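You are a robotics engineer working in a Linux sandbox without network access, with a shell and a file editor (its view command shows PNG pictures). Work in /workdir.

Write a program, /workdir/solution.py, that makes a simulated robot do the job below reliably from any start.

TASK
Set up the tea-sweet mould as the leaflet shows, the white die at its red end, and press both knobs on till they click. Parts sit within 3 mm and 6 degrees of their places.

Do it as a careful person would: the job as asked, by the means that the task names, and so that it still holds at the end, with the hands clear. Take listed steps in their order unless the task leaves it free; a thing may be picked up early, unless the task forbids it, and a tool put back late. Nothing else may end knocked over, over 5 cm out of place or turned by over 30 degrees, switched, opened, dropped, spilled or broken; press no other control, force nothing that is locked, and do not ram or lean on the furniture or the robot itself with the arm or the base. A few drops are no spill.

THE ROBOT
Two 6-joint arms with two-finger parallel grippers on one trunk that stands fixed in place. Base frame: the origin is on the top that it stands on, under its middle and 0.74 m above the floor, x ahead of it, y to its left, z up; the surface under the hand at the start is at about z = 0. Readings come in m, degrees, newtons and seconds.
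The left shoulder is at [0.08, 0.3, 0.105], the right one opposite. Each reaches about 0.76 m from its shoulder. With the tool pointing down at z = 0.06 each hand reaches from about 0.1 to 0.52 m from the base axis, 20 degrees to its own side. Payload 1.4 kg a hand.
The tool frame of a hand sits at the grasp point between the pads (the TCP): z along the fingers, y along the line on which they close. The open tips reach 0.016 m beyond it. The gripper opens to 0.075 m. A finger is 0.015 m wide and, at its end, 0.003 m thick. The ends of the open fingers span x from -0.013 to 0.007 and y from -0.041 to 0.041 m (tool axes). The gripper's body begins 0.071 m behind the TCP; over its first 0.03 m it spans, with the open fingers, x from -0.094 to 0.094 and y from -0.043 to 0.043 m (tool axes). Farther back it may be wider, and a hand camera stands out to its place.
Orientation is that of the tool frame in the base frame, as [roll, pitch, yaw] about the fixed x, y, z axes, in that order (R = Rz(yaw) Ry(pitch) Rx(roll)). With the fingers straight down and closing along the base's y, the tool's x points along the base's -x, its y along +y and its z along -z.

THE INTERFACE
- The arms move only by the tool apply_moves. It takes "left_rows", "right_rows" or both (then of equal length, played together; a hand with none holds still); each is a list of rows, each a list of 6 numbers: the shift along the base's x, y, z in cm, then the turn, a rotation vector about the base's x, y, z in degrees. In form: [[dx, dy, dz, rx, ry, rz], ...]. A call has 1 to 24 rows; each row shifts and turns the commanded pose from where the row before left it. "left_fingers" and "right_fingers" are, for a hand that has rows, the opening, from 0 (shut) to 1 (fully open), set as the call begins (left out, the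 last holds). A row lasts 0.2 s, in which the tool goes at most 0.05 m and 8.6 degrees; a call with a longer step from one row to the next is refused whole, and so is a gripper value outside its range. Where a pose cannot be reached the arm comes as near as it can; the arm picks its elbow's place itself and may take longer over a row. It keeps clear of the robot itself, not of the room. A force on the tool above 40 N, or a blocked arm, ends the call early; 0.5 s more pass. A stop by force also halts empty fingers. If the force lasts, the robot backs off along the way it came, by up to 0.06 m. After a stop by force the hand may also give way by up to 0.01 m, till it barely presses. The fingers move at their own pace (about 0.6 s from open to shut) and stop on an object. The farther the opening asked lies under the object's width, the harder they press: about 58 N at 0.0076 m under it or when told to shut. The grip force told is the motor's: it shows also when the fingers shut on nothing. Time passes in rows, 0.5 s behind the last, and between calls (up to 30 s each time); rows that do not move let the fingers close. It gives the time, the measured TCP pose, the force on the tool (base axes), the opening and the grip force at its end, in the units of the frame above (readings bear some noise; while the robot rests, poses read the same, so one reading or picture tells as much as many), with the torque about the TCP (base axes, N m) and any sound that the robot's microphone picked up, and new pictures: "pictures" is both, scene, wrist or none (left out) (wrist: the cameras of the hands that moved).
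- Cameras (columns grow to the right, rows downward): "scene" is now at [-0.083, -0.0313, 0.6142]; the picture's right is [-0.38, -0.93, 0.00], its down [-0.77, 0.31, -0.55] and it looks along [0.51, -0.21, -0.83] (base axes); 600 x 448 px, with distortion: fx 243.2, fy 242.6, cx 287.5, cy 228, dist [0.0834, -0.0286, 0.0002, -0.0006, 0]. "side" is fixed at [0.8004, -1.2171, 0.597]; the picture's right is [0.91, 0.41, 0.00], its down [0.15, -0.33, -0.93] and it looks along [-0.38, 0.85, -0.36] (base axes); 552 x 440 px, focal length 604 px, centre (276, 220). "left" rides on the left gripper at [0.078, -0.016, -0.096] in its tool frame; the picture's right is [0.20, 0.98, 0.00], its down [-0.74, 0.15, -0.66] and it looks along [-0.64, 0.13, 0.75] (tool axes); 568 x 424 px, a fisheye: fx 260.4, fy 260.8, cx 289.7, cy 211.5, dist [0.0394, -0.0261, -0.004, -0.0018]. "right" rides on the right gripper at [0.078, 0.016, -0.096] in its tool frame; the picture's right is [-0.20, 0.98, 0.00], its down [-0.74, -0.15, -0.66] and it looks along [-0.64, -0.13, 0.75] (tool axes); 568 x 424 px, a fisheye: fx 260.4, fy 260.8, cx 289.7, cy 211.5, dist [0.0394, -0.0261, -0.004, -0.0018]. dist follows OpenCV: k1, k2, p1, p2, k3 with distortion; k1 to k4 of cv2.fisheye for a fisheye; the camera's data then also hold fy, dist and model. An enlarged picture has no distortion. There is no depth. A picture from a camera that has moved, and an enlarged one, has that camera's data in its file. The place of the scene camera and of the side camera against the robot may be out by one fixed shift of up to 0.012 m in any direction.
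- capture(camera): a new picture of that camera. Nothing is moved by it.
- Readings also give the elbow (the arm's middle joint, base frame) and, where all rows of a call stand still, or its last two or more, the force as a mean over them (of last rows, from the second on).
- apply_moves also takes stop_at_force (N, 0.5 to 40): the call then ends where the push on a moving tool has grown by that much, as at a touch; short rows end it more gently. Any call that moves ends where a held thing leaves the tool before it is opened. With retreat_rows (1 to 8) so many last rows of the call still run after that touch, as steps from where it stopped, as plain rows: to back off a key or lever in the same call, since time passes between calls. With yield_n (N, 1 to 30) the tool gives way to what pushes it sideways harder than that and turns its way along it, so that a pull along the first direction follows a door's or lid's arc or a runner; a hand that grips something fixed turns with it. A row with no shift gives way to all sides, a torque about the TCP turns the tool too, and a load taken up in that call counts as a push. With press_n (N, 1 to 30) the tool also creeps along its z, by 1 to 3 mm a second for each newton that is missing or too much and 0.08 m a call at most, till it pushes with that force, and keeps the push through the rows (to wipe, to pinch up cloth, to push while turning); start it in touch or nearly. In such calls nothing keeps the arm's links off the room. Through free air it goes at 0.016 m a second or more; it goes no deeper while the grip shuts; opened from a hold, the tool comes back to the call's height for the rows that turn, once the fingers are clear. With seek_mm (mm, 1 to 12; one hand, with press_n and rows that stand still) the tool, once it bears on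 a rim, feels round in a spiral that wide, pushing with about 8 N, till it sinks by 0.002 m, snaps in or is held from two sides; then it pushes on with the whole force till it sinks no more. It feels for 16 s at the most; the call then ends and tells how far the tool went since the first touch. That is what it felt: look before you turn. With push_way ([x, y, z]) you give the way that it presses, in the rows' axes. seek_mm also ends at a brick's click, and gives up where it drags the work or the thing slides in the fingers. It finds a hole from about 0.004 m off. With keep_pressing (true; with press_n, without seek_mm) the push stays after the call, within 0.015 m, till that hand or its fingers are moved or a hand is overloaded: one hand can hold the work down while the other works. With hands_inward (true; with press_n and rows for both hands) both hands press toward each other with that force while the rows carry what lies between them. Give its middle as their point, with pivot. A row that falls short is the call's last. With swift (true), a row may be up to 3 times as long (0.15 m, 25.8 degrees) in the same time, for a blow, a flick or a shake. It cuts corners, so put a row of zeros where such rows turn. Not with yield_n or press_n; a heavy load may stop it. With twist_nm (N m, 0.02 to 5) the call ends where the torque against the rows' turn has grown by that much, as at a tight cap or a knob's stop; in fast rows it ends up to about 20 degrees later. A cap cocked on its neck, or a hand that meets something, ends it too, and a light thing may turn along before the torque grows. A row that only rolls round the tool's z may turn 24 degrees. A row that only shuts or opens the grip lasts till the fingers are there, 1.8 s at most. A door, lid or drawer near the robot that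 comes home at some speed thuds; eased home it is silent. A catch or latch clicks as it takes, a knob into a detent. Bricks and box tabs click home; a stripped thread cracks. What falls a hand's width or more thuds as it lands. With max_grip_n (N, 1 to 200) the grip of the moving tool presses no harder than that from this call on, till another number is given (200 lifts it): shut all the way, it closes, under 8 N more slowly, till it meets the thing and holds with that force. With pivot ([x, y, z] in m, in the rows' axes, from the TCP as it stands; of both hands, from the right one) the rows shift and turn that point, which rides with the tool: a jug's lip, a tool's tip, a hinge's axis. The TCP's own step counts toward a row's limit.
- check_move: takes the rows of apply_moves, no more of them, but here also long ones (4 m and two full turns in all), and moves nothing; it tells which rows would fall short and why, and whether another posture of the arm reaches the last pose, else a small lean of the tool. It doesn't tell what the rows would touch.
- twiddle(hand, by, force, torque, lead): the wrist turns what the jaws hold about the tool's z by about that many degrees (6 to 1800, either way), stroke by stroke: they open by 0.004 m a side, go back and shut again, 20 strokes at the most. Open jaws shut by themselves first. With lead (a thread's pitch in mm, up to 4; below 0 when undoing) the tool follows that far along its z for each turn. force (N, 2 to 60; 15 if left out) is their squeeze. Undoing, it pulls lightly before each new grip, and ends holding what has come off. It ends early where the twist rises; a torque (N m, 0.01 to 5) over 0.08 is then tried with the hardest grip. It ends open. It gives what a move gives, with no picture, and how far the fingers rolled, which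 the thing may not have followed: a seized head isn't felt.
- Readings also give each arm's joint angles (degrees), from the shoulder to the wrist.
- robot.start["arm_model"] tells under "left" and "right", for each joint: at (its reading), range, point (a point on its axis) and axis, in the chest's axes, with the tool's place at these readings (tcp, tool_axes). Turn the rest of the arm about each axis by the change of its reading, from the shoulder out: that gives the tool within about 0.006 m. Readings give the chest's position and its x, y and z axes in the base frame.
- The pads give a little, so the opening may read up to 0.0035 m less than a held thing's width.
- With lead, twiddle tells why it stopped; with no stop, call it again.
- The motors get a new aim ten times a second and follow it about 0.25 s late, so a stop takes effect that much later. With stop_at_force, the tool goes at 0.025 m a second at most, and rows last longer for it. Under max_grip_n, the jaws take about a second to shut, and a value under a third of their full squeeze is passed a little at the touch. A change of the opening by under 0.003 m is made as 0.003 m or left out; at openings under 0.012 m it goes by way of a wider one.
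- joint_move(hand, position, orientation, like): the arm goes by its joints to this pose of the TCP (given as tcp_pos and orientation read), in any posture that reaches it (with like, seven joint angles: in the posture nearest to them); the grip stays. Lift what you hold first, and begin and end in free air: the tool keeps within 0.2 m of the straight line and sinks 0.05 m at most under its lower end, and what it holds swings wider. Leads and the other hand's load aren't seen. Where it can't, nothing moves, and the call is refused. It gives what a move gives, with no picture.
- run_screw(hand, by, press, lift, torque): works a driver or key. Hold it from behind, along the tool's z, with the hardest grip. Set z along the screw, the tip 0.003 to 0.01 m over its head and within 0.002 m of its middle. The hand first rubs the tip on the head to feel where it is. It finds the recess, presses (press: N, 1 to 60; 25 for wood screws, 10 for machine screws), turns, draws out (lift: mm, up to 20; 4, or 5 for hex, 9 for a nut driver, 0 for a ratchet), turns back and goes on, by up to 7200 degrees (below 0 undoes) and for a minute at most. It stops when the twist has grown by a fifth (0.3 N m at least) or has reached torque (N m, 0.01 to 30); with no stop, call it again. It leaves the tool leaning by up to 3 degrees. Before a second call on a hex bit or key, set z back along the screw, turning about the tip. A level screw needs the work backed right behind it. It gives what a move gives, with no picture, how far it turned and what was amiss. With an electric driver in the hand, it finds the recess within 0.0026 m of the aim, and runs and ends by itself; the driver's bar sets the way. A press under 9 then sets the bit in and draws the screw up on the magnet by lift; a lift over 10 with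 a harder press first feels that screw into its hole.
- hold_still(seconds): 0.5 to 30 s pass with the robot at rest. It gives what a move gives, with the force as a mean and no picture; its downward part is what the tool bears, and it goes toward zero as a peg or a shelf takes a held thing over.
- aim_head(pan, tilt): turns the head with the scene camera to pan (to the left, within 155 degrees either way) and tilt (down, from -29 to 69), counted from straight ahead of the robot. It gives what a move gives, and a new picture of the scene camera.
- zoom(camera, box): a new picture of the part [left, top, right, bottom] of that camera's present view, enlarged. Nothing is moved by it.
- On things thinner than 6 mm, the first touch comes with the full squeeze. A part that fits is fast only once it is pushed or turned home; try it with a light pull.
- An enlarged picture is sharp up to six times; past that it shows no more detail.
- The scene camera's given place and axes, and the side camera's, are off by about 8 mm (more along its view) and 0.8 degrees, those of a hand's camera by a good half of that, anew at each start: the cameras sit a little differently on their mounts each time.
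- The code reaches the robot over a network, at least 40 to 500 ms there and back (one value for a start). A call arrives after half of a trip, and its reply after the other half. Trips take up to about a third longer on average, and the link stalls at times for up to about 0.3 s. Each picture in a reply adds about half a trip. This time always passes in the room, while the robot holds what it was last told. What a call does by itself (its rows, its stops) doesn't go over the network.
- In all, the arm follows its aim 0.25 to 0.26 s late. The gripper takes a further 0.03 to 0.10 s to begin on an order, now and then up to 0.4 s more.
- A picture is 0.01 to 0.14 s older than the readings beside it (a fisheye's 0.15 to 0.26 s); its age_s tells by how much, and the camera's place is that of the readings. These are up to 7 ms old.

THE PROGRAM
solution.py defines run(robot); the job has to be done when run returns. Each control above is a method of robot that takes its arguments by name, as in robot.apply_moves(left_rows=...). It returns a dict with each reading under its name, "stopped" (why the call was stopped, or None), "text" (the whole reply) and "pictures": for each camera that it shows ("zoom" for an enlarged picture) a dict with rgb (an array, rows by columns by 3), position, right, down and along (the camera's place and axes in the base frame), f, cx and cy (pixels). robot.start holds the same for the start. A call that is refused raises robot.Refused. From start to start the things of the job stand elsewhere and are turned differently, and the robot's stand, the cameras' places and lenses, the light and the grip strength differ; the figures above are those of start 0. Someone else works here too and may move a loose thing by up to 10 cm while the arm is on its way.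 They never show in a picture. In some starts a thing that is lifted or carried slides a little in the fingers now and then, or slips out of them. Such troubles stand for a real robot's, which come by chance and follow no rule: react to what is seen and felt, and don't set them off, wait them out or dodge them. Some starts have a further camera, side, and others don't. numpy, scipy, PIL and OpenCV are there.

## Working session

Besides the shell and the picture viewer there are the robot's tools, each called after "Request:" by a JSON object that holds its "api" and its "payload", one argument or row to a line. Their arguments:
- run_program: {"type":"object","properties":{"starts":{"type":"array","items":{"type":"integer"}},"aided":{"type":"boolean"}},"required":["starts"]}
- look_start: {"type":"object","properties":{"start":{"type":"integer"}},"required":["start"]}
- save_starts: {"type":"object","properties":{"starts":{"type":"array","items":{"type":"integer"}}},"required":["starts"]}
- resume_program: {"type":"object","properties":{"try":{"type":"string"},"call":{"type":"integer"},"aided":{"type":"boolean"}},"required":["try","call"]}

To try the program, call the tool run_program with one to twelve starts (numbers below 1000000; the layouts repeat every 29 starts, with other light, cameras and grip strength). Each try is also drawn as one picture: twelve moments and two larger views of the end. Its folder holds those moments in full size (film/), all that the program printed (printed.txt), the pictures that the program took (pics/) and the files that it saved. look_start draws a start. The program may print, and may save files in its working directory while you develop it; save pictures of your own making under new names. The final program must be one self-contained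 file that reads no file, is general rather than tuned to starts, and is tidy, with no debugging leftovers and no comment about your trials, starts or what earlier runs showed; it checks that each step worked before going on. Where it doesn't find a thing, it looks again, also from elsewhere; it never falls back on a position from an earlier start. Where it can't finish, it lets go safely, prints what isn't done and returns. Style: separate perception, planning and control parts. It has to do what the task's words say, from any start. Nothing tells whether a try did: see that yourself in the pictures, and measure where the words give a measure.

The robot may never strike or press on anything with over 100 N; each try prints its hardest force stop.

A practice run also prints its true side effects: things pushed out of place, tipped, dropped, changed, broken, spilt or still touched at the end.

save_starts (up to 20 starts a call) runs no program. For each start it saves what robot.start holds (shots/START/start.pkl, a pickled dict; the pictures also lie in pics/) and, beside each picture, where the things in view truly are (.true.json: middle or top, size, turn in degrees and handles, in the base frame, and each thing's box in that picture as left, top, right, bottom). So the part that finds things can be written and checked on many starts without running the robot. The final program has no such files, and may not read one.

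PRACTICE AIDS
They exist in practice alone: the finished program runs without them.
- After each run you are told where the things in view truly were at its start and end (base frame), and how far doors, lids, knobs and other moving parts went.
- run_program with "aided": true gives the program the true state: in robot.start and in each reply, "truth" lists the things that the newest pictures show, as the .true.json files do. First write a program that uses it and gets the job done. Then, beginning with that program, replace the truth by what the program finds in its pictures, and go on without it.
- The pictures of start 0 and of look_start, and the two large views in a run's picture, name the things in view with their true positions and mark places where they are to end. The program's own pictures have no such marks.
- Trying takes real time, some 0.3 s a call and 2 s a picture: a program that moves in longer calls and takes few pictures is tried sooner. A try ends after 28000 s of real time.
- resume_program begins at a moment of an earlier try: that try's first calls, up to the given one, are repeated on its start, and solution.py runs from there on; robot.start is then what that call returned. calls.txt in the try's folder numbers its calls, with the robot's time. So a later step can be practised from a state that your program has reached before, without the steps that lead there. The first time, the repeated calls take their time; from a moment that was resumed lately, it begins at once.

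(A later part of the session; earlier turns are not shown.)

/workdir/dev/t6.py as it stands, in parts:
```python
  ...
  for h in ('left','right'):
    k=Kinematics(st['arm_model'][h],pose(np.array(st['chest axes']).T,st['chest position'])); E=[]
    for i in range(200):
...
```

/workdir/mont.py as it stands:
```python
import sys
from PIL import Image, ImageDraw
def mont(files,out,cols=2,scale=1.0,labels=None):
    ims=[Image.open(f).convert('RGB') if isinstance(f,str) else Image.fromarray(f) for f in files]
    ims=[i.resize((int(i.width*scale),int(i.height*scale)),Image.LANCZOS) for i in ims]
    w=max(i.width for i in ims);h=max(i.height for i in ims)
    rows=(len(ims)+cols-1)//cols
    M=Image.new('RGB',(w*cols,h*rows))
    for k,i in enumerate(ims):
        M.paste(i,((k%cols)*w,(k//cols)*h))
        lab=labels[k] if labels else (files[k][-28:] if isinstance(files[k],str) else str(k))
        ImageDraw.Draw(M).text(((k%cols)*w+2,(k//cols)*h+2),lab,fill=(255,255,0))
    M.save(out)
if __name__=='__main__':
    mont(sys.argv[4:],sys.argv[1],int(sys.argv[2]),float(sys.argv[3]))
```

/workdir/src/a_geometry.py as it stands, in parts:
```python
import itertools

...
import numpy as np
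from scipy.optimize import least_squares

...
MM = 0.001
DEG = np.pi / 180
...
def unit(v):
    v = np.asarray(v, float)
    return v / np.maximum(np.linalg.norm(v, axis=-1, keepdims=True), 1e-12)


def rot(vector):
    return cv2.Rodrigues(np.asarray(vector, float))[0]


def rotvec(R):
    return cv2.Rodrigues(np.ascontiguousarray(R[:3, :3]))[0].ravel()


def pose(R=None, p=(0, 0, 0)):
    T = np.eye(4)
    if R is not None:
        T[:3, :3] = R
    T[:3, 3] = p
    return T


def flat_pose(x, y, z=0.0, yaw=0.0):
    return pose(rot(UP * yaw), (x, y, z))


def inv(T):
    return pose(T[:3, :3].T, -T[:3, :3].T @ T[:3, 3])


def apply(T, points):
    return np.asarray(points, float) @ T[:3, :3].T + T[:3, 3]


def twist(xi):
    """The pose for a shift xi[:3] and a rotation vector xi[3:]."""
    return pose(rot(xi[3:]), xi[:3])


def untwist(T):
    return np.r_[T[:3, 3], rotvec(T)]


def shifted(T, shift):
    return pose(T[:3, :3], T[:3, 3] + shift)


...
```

View /workdir/v/a.png

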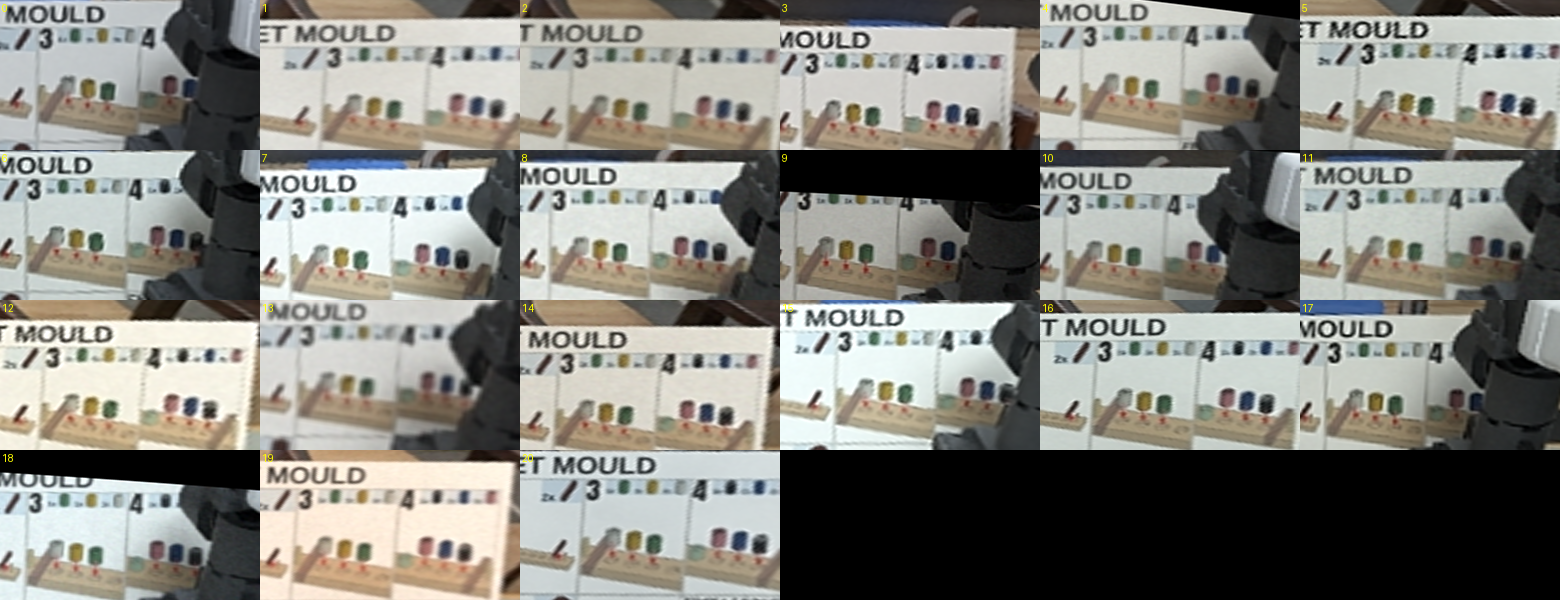

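```bash
cd /workdir
cat > src/c_shapes.py <<'E'

class Box:
    def __init__(self, size, centre=(0, 0, 0)):
        self.half, self.centre = np.array(size) * MM / 2, np.array(centre) * MM
        self.vertices = self.centre + self.half * list(itertools.product((-1, 1), repeat=3))

    def distance(self, points):
        d = abs(points - self.centre) - self.half
        return np.linalg.norm(np.maximum(d, 0), axis=-1) + np.minimum(d.max(-1), 0)


class Cylinder:
    """Upright in its frame; the lower and the upper rim may be rounded."""

    def __init__(self, radius, height, centre=(0, 0, 0), rounding=(0, 0)):
        self.half, self.centre = np.array((radius, height / 2)) * MM, np.array(centre) * MM
        rings = {(radius - r * (1 - np.cos(a)), end * (height / 2 - r * (1 - np.sin(a))))
                 for end, r in zip((-1, 1), rounding) for a in np.radians((0, 30, 60, 90))}
        self.vertices = self.centre + np.vstack([circle((0, 0, z), r, 48)[0] for r, z in sorted(rings)])

    def distance(self, points):
        p = points - self.centre
        d = np.stack([np.hypot(p[..., 0], p[..., 1]), abs(p[..., 2])], -1) - self.half
        return np.linalg.norm(np.maximum(d, 0), axis=-1) + np.minimum(d.max(-1), 0)


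class Hull:
    def __init__(self, vertices):
        self.vertices = np.array(vertices) * MM
        self.planes = ConvexHull(self.vertices).equations

    def distance(self, points):
        return (points @ self.planes[:, :3].T + self.planes[:, 3]).max(-1)


def line(a, b, count):
    """Points and tangents of a straight edge that is given in mm."""
    a, b = np.array(a) * MM, np.array(b) * MM
    return a + (np.arange(count)[:, None] + 0.5) / count * (b - a), np.tile(unit(b - a), (count, 1))


def circle(centre, radius, count):
    """Points and tangents of a level rim that is given in mm."""
    a = (np.arange(count) + 0.5) / count * 2 * np.pi
    return (centre + radius * np.c_[np.cos(a), np.sin(a), 0 * a]) * MM, np.c_[-np.sin(a), np.cos(a), 0 * a]


def outline(vertices, eye, count):
    """Points and tangents along the silhouette of a convex body, clockwise as the eye sees it."""
    rays = vertices - eye
    along = unit(unit(rays).mean(0))
    right = unit(np.cross(along, X if abs(along[0]) < 0.9 else Y))
    flat = rays @ np.c_[right, np.cross(along, right)] / np.maximum(rays @ along, 1e-3)[:, None]
    ring = cv2.convexHull((flat * 1000).astype(np.float32), returnPoints=False).ravel()
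    corners = vertices[np.r_[ring, ring[0]]]
    run = np.r_[0, np.cumsum(np.linalg.norm(np.diff(unit(corners - eye), axis=0), axis=1))]
    at = (np.arange(count) + 0.5) / count * run[-1]
    points = np.stack([np.interp(at, run, column) for column in corners.T], -1)
    return points, unit(np.diff(corners, axis=0)[np.searchsorted(run, at) - 1])


def skin(vertices, spacing):
    """Points that cover the surface of a convex body."""
    points = []
    for corners in vertices[ConvexHull(vertices).simplices]:
        n = int(np.ptp(corners, axis=0).max() / spacing * 2) + 1
        points.append(np.array([(i, j, n - i - j) for i in range(n + 1) for j in range(n + 1 - i)]) @ corners / n)
    points = np.vstack([vertices] + points)
    return points[np.unique(np.round(points / spacing), axis=0, return_index=True)[1]]


# =====================================================================================================
# The parts, as the leaflet shows them, and the hand (sizes in mm)
# =====================================================================================================

DIE_ORDER = ("white", "yellow", "green", "pink", "blue", "black")
SOCKETS = (-105, -63, -21, 21, 63, 105)
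GROOVES = (-135, 135)
PEGS = (-160, 160)
MOULD_TOP, SOCKET_DEPTH, GROOVE_DEPTH, PEG_TOP = 25.2, 11, 6, 76
TRAY_FLOOR = 7 * MM
ON_SIDE = rot(X * np.pi / 2)


class Kind:
    """A convex part with its origin in its middle. It may rest in any of the attitudes `rests`."""

    solid_colour = True

    def __init__(self, name, colour, solid, rests=(np.eye(3),)):
        self.name, self.colour, self.solid, self.solids, self.rests = name, colour, solid, [solid], rests
        self.round = isinstance(solid, Cylinder)
        self.skin = skin(solid.vertices, 7 * MM)

    def depth(self, R):
        """How far the part reaches below its origin in this attitude."""
        return -(self.solid.vertices @ R[2, :3]).min()

    def edges(self, eye):
        return outline(self.solid.vertices, eye, 90)

    def probes(self, eye):
        """Points that show the part's colour, and points just beside it that do not."""
        points, tangents = outline(self.solid.vertices, eye, 28)
        outward = unit(np.cross(tangents, points - eye))
        return np.vstack([points - outward * 3 * MM, points[::2] * 0.4]), points + outward * 4 * MM


class Plank(Kind):
    """A long piece of wood that is known by its top face and the holes in it."""

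    solid_colour = False

    def __init__(self, name, colour, solid, holes):
        super().__init__(name, colour, solid)
        self.holes = holes
        self.x, self.y = solid.half[:2] / MM
        self.bottom, self.top = solid.vertices[[0, -1], 2] / MM

    def long_edges(self, y):
        return [line((-self.x, y, self.top), (self.x, y, self.top), 56)]

    def edge_list(self, eye):
        x, y = self.x, self.y
        edges = [circle((at, 0, self.top), radius, int(12 + radius)) for at, radius in self.holes]
        for s in (-1, 1):
            edges += self.long_edges(s * y) + [line((s * x, -y, self.top), (s * x, y, self.top), 14)]
            if s * eye[1] > (y + 25) * MM:
                edges.append(line((-x, s * y, self.bottom), (x, s * y, self.bottom), 36))
            if s * eye[0] > (x + 25) * MM:
                edges.append(line((s * x, -y, self.bottom), (s * x, y, self.bottom), 10))
        return edges

    def edges(self, eye):
        return tuple(map(np.vstack, zip(*self.edge_list(eye))))

    def probes(self, eye):
        x, y = self.x - 18, self.y - 6
        inside = [line((-x, s * y, self.top), (x, s * y, self.top), 16)[0] for s in (-1, 1)]
        points, tangents = outline(self.solid.vertices, eye, 48)
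        return np.vstack(inside), points + unit(np.cross(tangents, points - eye)) * 7 * MM


class Mould(Plank):
    """The base. Its origin is on the table, and its red end is at -x."""

    def __init__(self):
        super().__init__("mould", "mould wood", Box((380.3, 79.8, MOULD_TOP), (0, 0, MOULD_TOP / 2)),
                         [(at, 14.36) for at in SOCKETS])
        self.solids += [Cylinder(5.8, PEG_TOP - MOULD_TOP, (at, 0, (PEG_TOP + MOULD_TOP) / 2), (0, 2)) for at in PEGS]

    def long_edges(self, y):
        spans = ((-self.x, -144, 8), (-126, 126, 40), (144, self.x, 8))
        return [line((a, y, self.top), (b, y, self.top), count) for a, b, count in spans]

    def edge_list(self, eye):
        across = [at + side for at in GROOVES for side in (-8.8, 8.8)] + [15.7 - self.x]
        return super().edge_list(eye) + [line((x, -self.y, self.top), (x, self.y, self.top), 14) for x in across]


class Leaflet(Plank):
    """The leaflet on its stand. Its origin is the middle of its lower edge, and it leans towards +y."""

    def __init__(self):
        self.face = np.array([(-210, 0, 2), (210, 0, 2), (210, 193, 265), (-210, 193, 265)])
        Kind.__init__(self, "leaflet", "white", Hull([*self.face, (-210, 193, 0), (210, 193, 0)]))

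    def edge_list(self, eye):
        return [line(self.face[i - 1], self.face[i], 30) for i in range(4)]

    def probes(self, eye):
        middle = self.face.mean(0) * MM
        rim = self.edges(eye)[0][::2] - middle
        return middle + np.vstack([rim * 0.92, rim[::3] * 0.5]), middle + rim * 1.08


MOULD = Mould()
LEAFLET = Leaflet()
BOARD = Plank("board", "light wood", Box((356, 54, 20)), [(at, 14.5) for at in SOCKETS] + [(at, 6.3) for at in PEGS])
STICK = Kind("stick", "rosewood", Box((120, 16, 22)), (np.eye(3), ON_SIDE))
KNOB = Kind("knob", "rosewood", Cylinder(13, 26, rounding=(0.5, 4)), (np.eye(3), ON_SIDE))
DIES = [Kind(colour + " die", colour, Cylinder(14, 39, rounding=(1.5, 2.5)), (np.eye(3), ON_SIDE))
        for colour in DIE_ORDER]

FINGER_TIP = np.array([(7, 0, 16), (-5.5, 0, 16), (7, 3, 16), (-5.5, 3, 16),
                       (7, 0, -12), (7, 8, -12), (-30, 0, -12), (-30, 8, -12)]) * MM
FINGER_ROOT = np.array([(7, 0, -12), (7, 8, -12), (-30, 0, -12), (-30, 8, -12), (-55, 1, -39), (-55, 23, -39),
                        (7, 2, -52), (7, 31, -52), (-55, 2, -52), (-55, 31, -52)]) * MM
FINGER_SLIDE = Box((102, 30, 19), (-43, 17, -61.5)).vertices
PALM = Box((102, 96, 22), (-43, 0, -78)).vertices
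CAMERA_CASE = Box((30, 24, 30), (91, 0, -108)).vertices
MAX_OPENING = 75 * MM


def fingers(piece, opening):
    """A piece of the finger on both sides of the tool."""
    return [(piece + Y * opening / 2) * (1, side, 1) for side in (-1, 1)]

E
cat > src/d_vision.py <<'E'

# =====================================================================================================
# Perception
# =====================================================================================================

# Each colour against the table's: log(red / green), log(blue / green), their spread, and the range of log brightness.
COLOURS = {
    "table": (0.0, 0.0, 0.028, -0.7, 0.3),
    "white": (0.06, -0.02, 0.03, -0.5, 0.8),
    "black": (0.06, 0.04, 0.06, -4.0, -0.65),
    "blue": (-0.30, 0.46, 0.16, -1.6, 0.2),
    "green": (-0.28, -0.26, 0.11, -1.4, 0.3),
    "pink": (0.40, 0.09, 0.09, -0.7, 0.5),
    "yellow": (0.20, -0.95, 0.15, -1.0, 0.4),
    "rosewood": (0.56, -0.19, 0.10, -2.5, -0.6),
    "tray wood": (0.35, -0.30, 0.05, -1.8, -0.55),
    "mould wood": (0.34, -0.44, 0.06, -1.1, 0.3),
    "light wood": (0.22, -0.37, 0.06, -1.1, 0.4),
    "red": (1.1, -0.05, 0.25, -0.9, 0.2),
}


class View:
    """One picture, with the camera's pose T in the base frame."""

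    def __init__(self, picture, correction=np.eye(4)):
        axes = np.array([picture["right"], picture["down"], picture["along"]]).T
        self.read = pose(rot(rotvec(axes)), picture["position"])
        self.T = correction @ self.read
        self.focal = np.array([picture["f"], picture.get("fy", picture["f"])])
        self.centre = np.array([picture["cx"], picture["cy"]]) - 0.5
        self.model, self.dist = picture.get("model"), picture.get("dist")
        self.image = cv2.GaussianBlur(picture["rgb"].astype(np.float32), (0, 0), 0.7) + 4
        self.size = np.array(self.image.shape[1::-1])
        self.blind = cv2.dilate((self.image.max(2) < 14).astype(np.uint8), np.ones((15, 15))) * (self.model == "fisheye")
        self.hidden = self.blind.copy()
        self.table = None
        self._shares = None

    @property
    def eye(self):
        return self.T[:3, 3]

    def project(self, points):
        x, y, z = np.moveaxis(apply(inv(self.T), points), -1, 0)
        k = self.dist
        if self.model == "fisheye":
            r = np.hypot(x, y) + 1e-12
            angle = np.arctan2(r, z)
            scale = angle * np.polyval([*k[::-1], 1], np.minimum(angle, 1.3) ** 2) / r
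        else:
            scale = 1 / np.maximum(z, 2e-3)
            if self.model == "radial":
                scale *= np.polyval([k[1], k[0], 1], np.minimum((x * x + y * y) * scale ** 2, 2.0))
        return np.stack([x * scale, y * scale], -1) * self.focal + self.centre

    def rays(self, pixels):
        flat = (np.asarray(pixels, float) - self.centre) / self.focal
        seen = np.linalg.norm(flat, axis=-1, keepdims=True) + 1e-12
        true, k = seen, self.dist
        for _ in range(6 if self.model else 0):
            terms = [*k[::-1], 1] if self.model == "fisheye" else [k[1], k[0], 1]
            true = seen / np.polyval(terms, np.minimum(true, 1.3) ** 2)
        angle = true if self.model == "fisheye" else np.arctan(true)
        return np.concatenate([flat / seen * np.sin(angle), np.cos(angle)], -1) @ self.T[:3, :3].T

    def on_plane(self, pixels, z):
        rays = self.rays(pixels)
        return self.eye + rays * ((z - self.eye[2]) / np.minimum(rays[..., 2:], -1e-3))

    def lookup(self, image, pixels):
        x, y = np.moveaxis(np.clip(np.rint(pixels), 0, self.size - 1).astype(int), -1, 0)
        return image[y, x]

    def shows(self, pixels):
        return ((pixels > 3) & (pixels < self.size - 4)).all(-1) & (self.lookup(self.hidden, pixels) == 0)

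    def hide(self, bodies, margin=3):
        """Marks what these convex bodies cover, instead of what was marked before."""
        covered = np.zeros_like(self.blind)
        for vertices in bodies:
            if ((vertices - self.eye) @ self.T[:3, 2]).max() > 0.02:
                polygon = self.project(outline(vertices, self.eye, 60)[0])
                cv2.fillPoly(covered, [np.clip(polygon, -2e4, 2e4).round().astype(np.int32)], 1)
        self.hidden = self.blind | cv2.dilate(covered, np.ones((2 * margin + 1,) * 2))

    def tints(self):
        red, green, blue = np.moveaxis(cv2.GaussianBlur(self.image, (0, 0), 0.6), -1, 0)
        return np.log(np.dstack([red / green, blue / green, (red + green + blue) / 3]))

    def balance(self, known=None):
        """Takes the table's colour as the reference for all others; `known` is from this camera's last picture."""
        grid = np.stack(np.meshgrid(np.arange(0.1, 0.55, 0.005), np.arange(-0.6, 0.35, 0.005), 0.0), -1).reshape(-1, 3)
        pixels = self.project(grid)
        tints = self.lookup(self.tints(), pixels[self.shows(pixels)])
        self.table = np.array([-0.07, -0.01, 5.0]) if known is None else known
        for width in (0.2, 0.08, 0.04) if known is None else (0.04,):
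            near = (np.linalg.norm(tints[:, :2] - self.table[:2], axis=1) < width) & (tints[:, 2] > self.table[2] - 0.8)
            if near.sum() > 150:
                self.table = np.r_[np.median(tints[near, :2], axis=0), np.percentile(tints[near, 2], 65)]
        return self.table

    def share(self, colour):
        """For each pixel, from 0 to 1, how surely it has this colour."""
        if self._shares is None:
            a, b, light = np.moveaxis(self.tints() - self.table.astype(np.float32), -1, 0)
            odds = {}
            for name, (a0, b0, spread, darkest, lightest) in COLOURS.items():
                miss = ((a - a0) ** 2 + (b - b0) ** 2) / spread ** 2 + ((light - np.clip(light, darkest, lightest)) / 0.1) ** 2
                odds[name] = (1 + miss / 6) ** -4
            total = sum(odds.values()) + 0.002
            self._shares = {name: value / total for name, value in odds.items()}
        return self._shares[colour]


def project_edges(view, T, shape):
    """The shape's edge points that the view shows: base-frame points, pixels and outward normals in the picture."""
    points, tangents = shape.edges(apply(inv(T), view.eye))
    points = apply(T, points)
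    pixels = view.project(points)
    along = unit(view.project(points + tangents @ T[:3, :3].T * 1e-4) - pixels)
    shown = view.shows(pixels)
    return points[shown], pixels[shown], np.c_[along[:, 1], -along[:, 0]][shown]


def find_edges(view, pixels, normals, reach, colour):
    """How far along each normal the picture's edge lies, and how clear it is. With a colour, that has to end there."""
    steps = np.arange(-np.ceil(reach) - 3, np.ceil(reach) + 3.1, 0.5)

    def profile(image):
        lines = [(pixels + side * normals[:, ::-1] * (1, -1))[:, None] + steps[:, None] * normals[:, None]
                 for side in (-1.2, 0, 1.2)]
        return sum(cv2.remap(image, at.astype(np.float32), None, cv2.INTER_LINEAR, borderMode=cv2.BORDER_REPLICATE)
                   for at in lines) / 3

    values = profile(view.image)
    slope = np.linalg.norm(values[:, 2:] - values[:, :-2], axis=2)
    before, here, after = slope[:, 4:-6], slope[:, 5:-5], slope[:, 6:-4]
    clear = np.minimum(here / (values[:, 6:-6].mean(2) + 30) / 0.1, 1) * ((here >= before) & (here > after))
    if colour:
        share = profile(view.share(colour))
        inner, outer = share[:, :-12] + share[:, 2:-10], share[:, 12:] + share[:, 10:-2]
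        clear = clear * np.clip((inner - outer) * 0.7, 0.1, 1)
    best = (clear * (1 + 0.002 * here) * np.exp(-0.5 * (steps[6:-6] / reach) ** 2)).argmax(1)
    a, b, c, clear = (column[np.arange(len(best)), best] for column in (before, here, after, clear))
    return steps[6:-6][best] + 0.25 * np.clip((a - c) / (a - 2 * b + c - 1e-6), -2, 2), clear


@dataclass
class Fit:
    T: np.ndarray
    information: np.ndarray     # about a shift and a turn of the shape's origin, in base axes
    matched: int                # edge points that lie on an edge of the picture
    shown: int

    def good(self, least=30, share=0.5):
        return self.matched >= max(least, share * self.shown)


def fit_pose(shape, views, start, spread, prior=None, axes=None, reaches=(4, 3, 2, 1.2, 0.8, 0.8)):
    """Moves a shape until its edges lie on the pictures' edges.

    `spread` tells how far it may be from `prior`: three shifts and three turns, along and about the
    frame `axes` (base axes at the shape's origin, if left out). `reaches` are search ranges in mm.
    """
    T, prior = start, start if prior is None else prior
    axes = pose(p=prior[:3, 3]) if axes is None else axes
    stiffness = np.diag(np.asarray(spread, float) ** -2)
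    for reach in reaches:
        rows, misses, weights, scales = [np.zeros((0, 6))], [[]], [[]], [[]]
        for view in views:
            points, pixels, normals = project_edges(view, T, shape)
            if len(points) == 0:
                continue
            slopes = np.stack([((view.project(points + step) - pixels) * normals).sum(1) for step in np.eye(3) * 1e-5], 1) / 1e-5
            span = np.clip(reach * MM * np.median(np.linalg.norm(slopes, axis=1)), 2, 30)
            miss, clear = find_edges(view, pixels, normals, span, shape.colour if shape.solid_colour else None)
            rows.append(np.c_[slopes, np.cross(points - axes[:3, 3], slopes)] @ np.kron(np.eye(2), axes[:3, :3]))
            misses.append(miss), weights.append(clear * (clear > 0.08)), scales.append(np.full(len(miss), span / 3.5))
        J, miss, weight, scale = np.vstack(rows), *map(np.concatenate, (misses, weights, scales))
        offset, step = untwist(inv(axes) @ T @ inv(prior) @ axes), np.zeros(6)
        for widen in (3, 2, 1, 1, 1):
            w = weight / (1 + ((miss - J @ step) / (scale * widen)) ** 2) / np.maximum(scale, 0.8) ** 2
            step = np.linalg.solve(J.T * w @ J + stiffness, J.T * w @ miss - stiffness @ offset)
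        T = axes @ twist(step) @ inv(axes) @ T
    to_base = np.kron(np.eye(2), axes[:3, :3])
    to_base[:3, 3:] = np.cross(axes[:3, :3].T, T[:3, 3] - axes[:3, 3]).T
    J = J @ np.linalg.inv(to_base)
    matched = (abs(miss - J @ to_base @ step) < 1.6 * scale) & (weight > 0.15)
    return Fit(T, J.T * w @ J, int(matched.sum()), len(miss))


def turned_guesses(shape, view, T, span, count=4):
    """The likeliest poses of a shape if the camera looks up to `span` degrees off its given direction."""
    points, _, normals = project_edges(view, T, shape)
    if len(points) < 20:
        return [T]
    light = np.log(view.image + 30)
    across, down = cv2.Sobel(light, -1, 1, 0) / 8, cv2.Sobel(light, -1, 0, 1) / 8
    slopes = [np.linalg.norm(across * np.cos(a) + down * np.sin(a), axis=2) for a in np.arange(8) * np.pi / 8]
    evidence = np.dstack([cv2.GaussianBlur(np.minimum(slope, 0.06), (0, 0), view.focal[0] / 130) for slope in slopes])
    evidence = (evidence - 0.7 * evidence.mean(2, keepdims=True)) * (view.hidden == 0)[..., None]
    bins = np.rint(np.arctan2(normals[:, 1], normals[:, 0]) / np.pi * 8).astype(int) % 8
    pans, rolls = np.arange(-span, span + 0.1, 0.7), np.arange(-span, span + 0.1, 1.5)
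    turns = np.radians(list(itertools.product(pans, pans, rolls)))
    moves = [view.T @ pose(rot(turn)) @ inv(view.T) for turn in turns]
    scores = np.array([view.lookup(evidence, view.project(apply(move, points)))[np.arange(len(bins)), bins].mean()
                       for move in moves])
    guesses = []
    for _ in range(count):
        best = scores.argmax()
        guesses.append(moves[best] @ T)
        scores[np.linalg.norm(turns - turns[best], axis=1) < 3 * DEG] = -1
    return guesses


def colour_match(kind, view, T, shifts=np.zeros((1, 3))):
    """For the part at each shift of T, up to 1: how well its colour fills its outline and ends there."""
    share = view.share(kind.colour)
    means = []
    for probes, least in zip(kind.probes(apply(inv(T), view.eye)), (0.75, 0.6)):
        pixels = view.project(apply(T, probes) + shifts[:, None])
        shown = view.shows(pixels)
        means.append((view.lookup(share, pixels) * shown).sum(1) / np.maximum(shown.sum(1), least * len(probes)))
    return means[0] * (1 - means[1]) ** 1.5


def search(kind, view, allowed, floor=TRAY_FLOOR / 2):
    """Poses in which the part may rest in this picture, with their scores. `allowed` picks the places to try."""
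    mask = ((view.share(kind.colour) > 0.5) & (view.hidden == 0)).astype(np.uint8)
    count, labels, stats, _ = cv2.connectedComponentsWithStats(cv2.morphologyEx(mask, cv2.MORPH_OPEN, np.ones((2, 2))))
    size = np.ptp(kind.solid.vertices, axis=0)
    pitch, yaw_step = (3 * MM, 15 * DEG) if kind.round else (4 * MM, 6 * DEG) if kind is STICK else (10 * MM, 4 * DEG)
    found = []
    for label in np.flatnonzero(stats[1:, 4] > 25) + 1:
        pixels = np.argwhere(labels == label)[:, ::-1]
        for rest in kind.rests:
            height = floor + kind.depth(rest)
            if kind is LEAFLET:
                spots = view.on_plane(pixels, 0.02) * (1, 1, 0)
            else:
                spots = view.on_plane(pixels, height)
            spots = np.unique(np.round(spots[allowed(spots), :2] / pitch), axis=0) * pitch
            if len(spots) * pitch ** 2 < 0.3 * size[0] * size[1]:
                continue
            spots = spots[::len(spots) // 1500 + 1]
            middle = spots.mean(0)
            shifts = np.c_[spots - middle, np.zeros(len(spots))]
            spin = 1e-9 if kind.round and rest[2, 2] > 0.5 else 2 * np.pi if kind is LEAFLET else np.pi
            poses = [flat_pose(*middle, height, yaw) @ pose(rest) for yaw in np.arange(0, spin, yaw_step)]
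            scores = np.array([colour_match(kind, view, T, shifts) for T in poses])
            for _ in range(2):
                turn, spot = np.unravel_index(scores.argmax(), scores.shape)
                if scores[turn, spot] > 0.25:
                    found.append((scores[turn, spot], shifted(poses[turn], shifts[spot])))
                scores[:, np.linalg.norm(shifts - shifts[spot], axis=1) < size[1] * 1.3] = 0
    return sorted(found, key=lambda hit: -hit[0])

E
sed -i 's/^import itertools$/import itertools\nfrom dataclasses import dataclass/; s/^from scipy.optimize import least_squares/from scipy.optimize import least_squares\nfrom scipy.spatial import ConvexHull/' src/a_geometry.py
cat > dev/env.py <<'E'
import sys,glob,pickle,time
sys.path.insert(0,'/workdir'); sys.path.insert(0,'/workdir/dev')
for _f in sorted(glob.glob('/workdir/src/*.py')): exec(compile(open(_f).read(),_f,'exec'))
from mont import mont
np.set_printoptions(linewidth=200,suppress=True,precision=2)
S6=np.array([1e3]*3+[180/np.pi]*3)
def load(run):
    L=pickle.load(open(f'/workdir/runs/{run}/log.pkl','rb')); out=[]; last=None
    for n,k,r in L:
        if 'right_tcp_pos' in r: last=r
        for c,P in r.get('pictures',{}).items(): out.append((k.get('camera',c),c=='zoom',P,last,n))
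    return L,out
def overlay(v,items,sc=1.5,crop=None):
    im=np.clip(v.image-4,0,255); im=np.where((v.hidden>0)[...,None],im*.75+[30,0,30],im).astype(np.uint8); im=cv2.resize(im,None,fx=sc,fy=sc,interpolation=cv2.INTER_CUBIC)
    for shape,T in items:
        for q in project_edges(v,T,shape)[1]: cv2.circle(im,tuple((((q+.5)*sc-.5)*8).round().astype(int).tolist()),6,(0,255,255),-1,cv2.LINE_AA,3)
    if crop is not None: im=im[int(crop[1]*sc):int(crop[3]*sc),int(crop[0]*sc):int(crop[2]*sc)]
    return im
PAL={"table":(90,130,130),"white":(255,255,255),"black":(0,0,0),"blue":(0,0,255),"green":(0,220,0),"pink":(255,130,220),"yellow":(255,255,0),"rosewood":(130,0,40),"tray wood":(90,60,20),"mould wood":(230,120,30),"light wood":(230,200,130),"red":(255,0,0)}
def classes(v): return sum(v.share(c)[...,None]*np.array(PAL[c]) for c in COLOURS).astype(np.uint8)
E
cat > dev/t9.py <<'E'
exec(open('/workdir/dev/env.py').read())
ims=[]
for run,ii in (('006_start0',(5,7,24)),('006_start3',(5,22,24))):
    L,pics=load(run)
    for i in ii:
        v=View(pics[i][2]); v.balance(); ims.append(classes(v))
mont(ims,'v/a.png',3,.9)
E
python3 dev/t9.py
```

```text
(no output)
```

View /workdir/v/a.png

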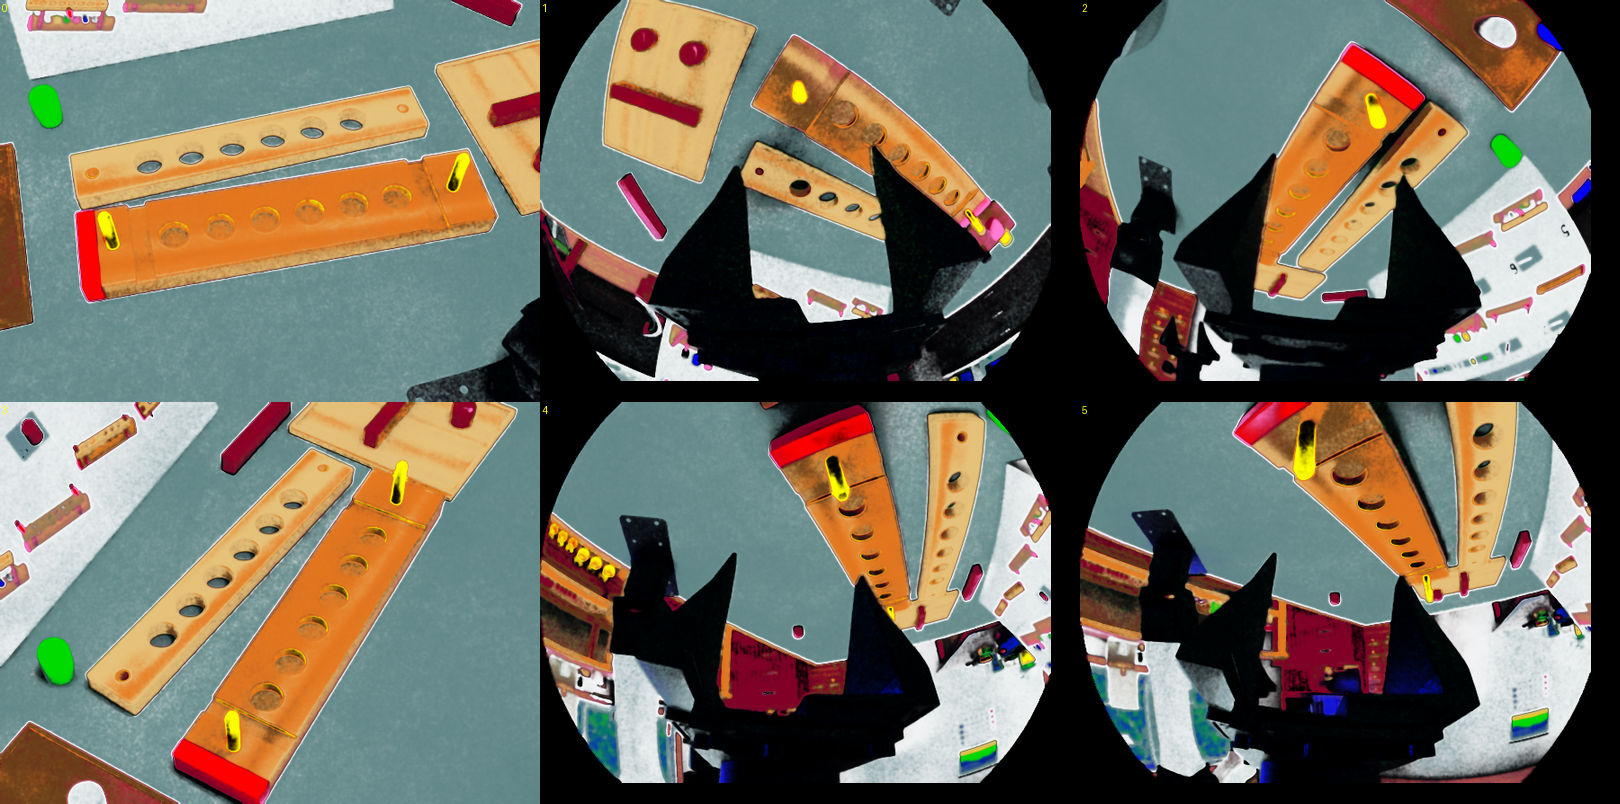

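```bash
cd /workdir && ls && wc -l src/* dev/*.py && cat src/a_geometry.py src/b_kinematics.py
```

```text
dev
lay.py
mont.py
pics
runs
shots
solution.py
src
start0
v
   79 src/a_geometry.py
   60 src/b_kinematics.py
  198 src/c_shapes.py
  258 src/d_vision.py
   20 dev/env.py
   94 dev/m0.py
   12 dev/rec.py
    8 dev/t1.py
   11 dev/t2.py
   29 dev/t3.py
   27 dev/t4.py
   26 dev/t5.py
   11 dev/t6.py
    7 dev/t7.py
   26 dev/t8.py
    7 dev/t9.py
  873 total
import itertools
from dataclasses import dataclass

import cv2
import numpy as np
from scipy.optimize import least_squares
from scipy.spatial import ConvexHull

# =====================================================================================================
# Geometry (metres and radians; a pose is a 4 x 4 matrix)
# =====================================================================================================

MM = 0.001
DEG = np.pi / 180
X, Y, UP = np.eye(3)


def unit(v):
    v = np.asarray(v, float)
    return v / np.maximum(np.linalg.norm(v, axis=-1, keepdims=True), 1e-12)


def rot(vector):
    return cv2.Rodrigues(np.asarray(vector, float))[0]


def rotvec(R):
    return cv2.Rodrigues(np.ascontiguousarray(R[:3, :3]))[0].ravel()


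def pose(R=None, p=(0, 0, 0)):
    T = np.eye(4)
    if R is not None:
        T[:3, :3] = R
    T[:3, 3] = p
    return T


def flat_pose(x, y, z=0.0, yaw=0.0):
    return pose(rot(UP * yaw), (x, y, z))


def inv(T):
    return pose(T[:3, :3].T, -T[:3, :3].T @ T[:3, 3])


def apply(T, points):
    return np.asarray(points, float) @ T[:3, :3].T + T[:3, 3]


def twist(xi):
    """The pose for a shift xi[:3] and a rotation vector xi[3:]."""
    return pose(rot(xi[3:]), xi[:3])


def untwist(T):
    return np.r_[T[:3, 3], rotvec(T)]


def shifted(T, shift):
    return pose(T[:3, :3], T[:3, 3] + shift)


def yaw_of(T):
    return np.arctan2(T[1, 0], T[0, 0])


def wrap(angle, period=2 * np.pi):
    return (angle + period / 2) % period - period / 2


def from_euler(degrees):
    roll, pitch, yaw = np.radians(degrees)
    return rot(UP * yaw) @ rot(Y * pitch) @ rot(X * roll)


def to_euler(R):
    return np.degrees([np.arctan2(R[2, 1], R[2, 2]), np.arcsin(np.clip(-R[2, 0], -1, 1)), yaw_of(R)])


class Kinematics:
    """One arm: a yaw joint, three parallel pitch joints, a sideways wrist joint and a roll joint."""

    JOINTS = [0, 1, 3, 4, 5, 6]

    def __init__(self, model, chest):
        self.at = np.radians(model["at"])[self.JOINTS]
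        self.limits = np.radians(model["range"])[self.JOINTS]
        self.points = apply(chest, np.array(model["point"])[self.JOINTS])
        self.axes = unit(np.array(model["axis"])[self.JOINTS] @ chest[:3, :3].T)
        self.tool = chest @ pose(rot(rotvec(np.array(model["tool_axes"]).T)), model["tcp"])
        self.foot = self.points[0] * (1, 1, 0)
        self.out = unit(np.cross(self.axes[1], UP))
        # The wrist point is where the last two axes cross.
        wrist = self.points[5] + self.axes[5] * ((self.points[4] - self.points[5]) @ self.axes[5])
        self.wrist_in_tool = apply(inv(self.tool), wrist)
        chain = [self._in_plane(p - self.foot, self.out) for p in (*self.points[1:4], wrist)]
        self.shoulder = chain[0]
        self.links = np.diff(chain)

    @staticmethod
    def _in_plane(v, out):
        """A vector of the arm's plane as a complex number whose angle grows with the pitch joints."""
        return complex(v[2], v @ out)

    def chain(self, q):
        """The tool pose, and a point and the axis of each joint."""
        T, points, axes = np.eye(4), [], []
        for axis, point, turn in zip(self.axes, self.points, q - self.at):
            points.append(T[:3, :3] @ point + T[:3, 3])
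            axes.append(T[:3, :3] @ axis)
            R = rot(axis * turn)
            T = T @ pose(R, point - R @ point)
        return T @ self.tool, np.array(points), np.array(axes)

    def forward(self, q):
        return self.chain(q)[0]

    def inverse(self, T):
        """The elbow-up joint angles for a tool pose, or None beyond the arm's length."""
        wrist = apply(T, self.wrist_in_tool) - self.foot
        out = unit(wrist * (1, 1, 0))
        swing = np.arctan2(np.cross(self.out, out)[2], self.out @ out)
        R = rot(-UP * swing) @ T[:3, :3] @ self.tool[:3, :3].T
        pitch_axis, side_axis, roll_axis = self.axes[3:]
        roll_now = R @ roll_axis
        side = np.arcsin(np.clip(roll_now @ pitch_axis, -1, 1)) - np.arcsin(roll_axis @ pitch_axis)
        side *= np.sign(np.cross(side_axis, roll_axis) @ pitch_axis)
        pitch = np.angle(self._in_plane(roll_now, self.out) / self._in_plane(roll_axis, self.out))
        roll = rotvec(rot(-side_axis * side) @ rot(-pitch_axis * pitch) @ R) @ roll_axis
        span = self._in_plane(wrist, out) - self.links[2] * np.exp(1j * pitch) - self.shoulder
        upper, fore = abs(self.links[:2])
        cosine = (abs(span) ** 2 + upper ** 2 - fore ** 2) / (2 * upper * abs(span))
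        if abs(cosine) > 1:
            return None
        elbow = span / abs(span) * upper * np.exp(-1j * np.arccos(cosine))
        first, second = np.angle(elbow / self.links[0]), np.angle((span - elbow) / self.links[1])
        return wrap(self.at + (swing * self.axes[0][2], first, second - first, pitch - second, side, roll))
```

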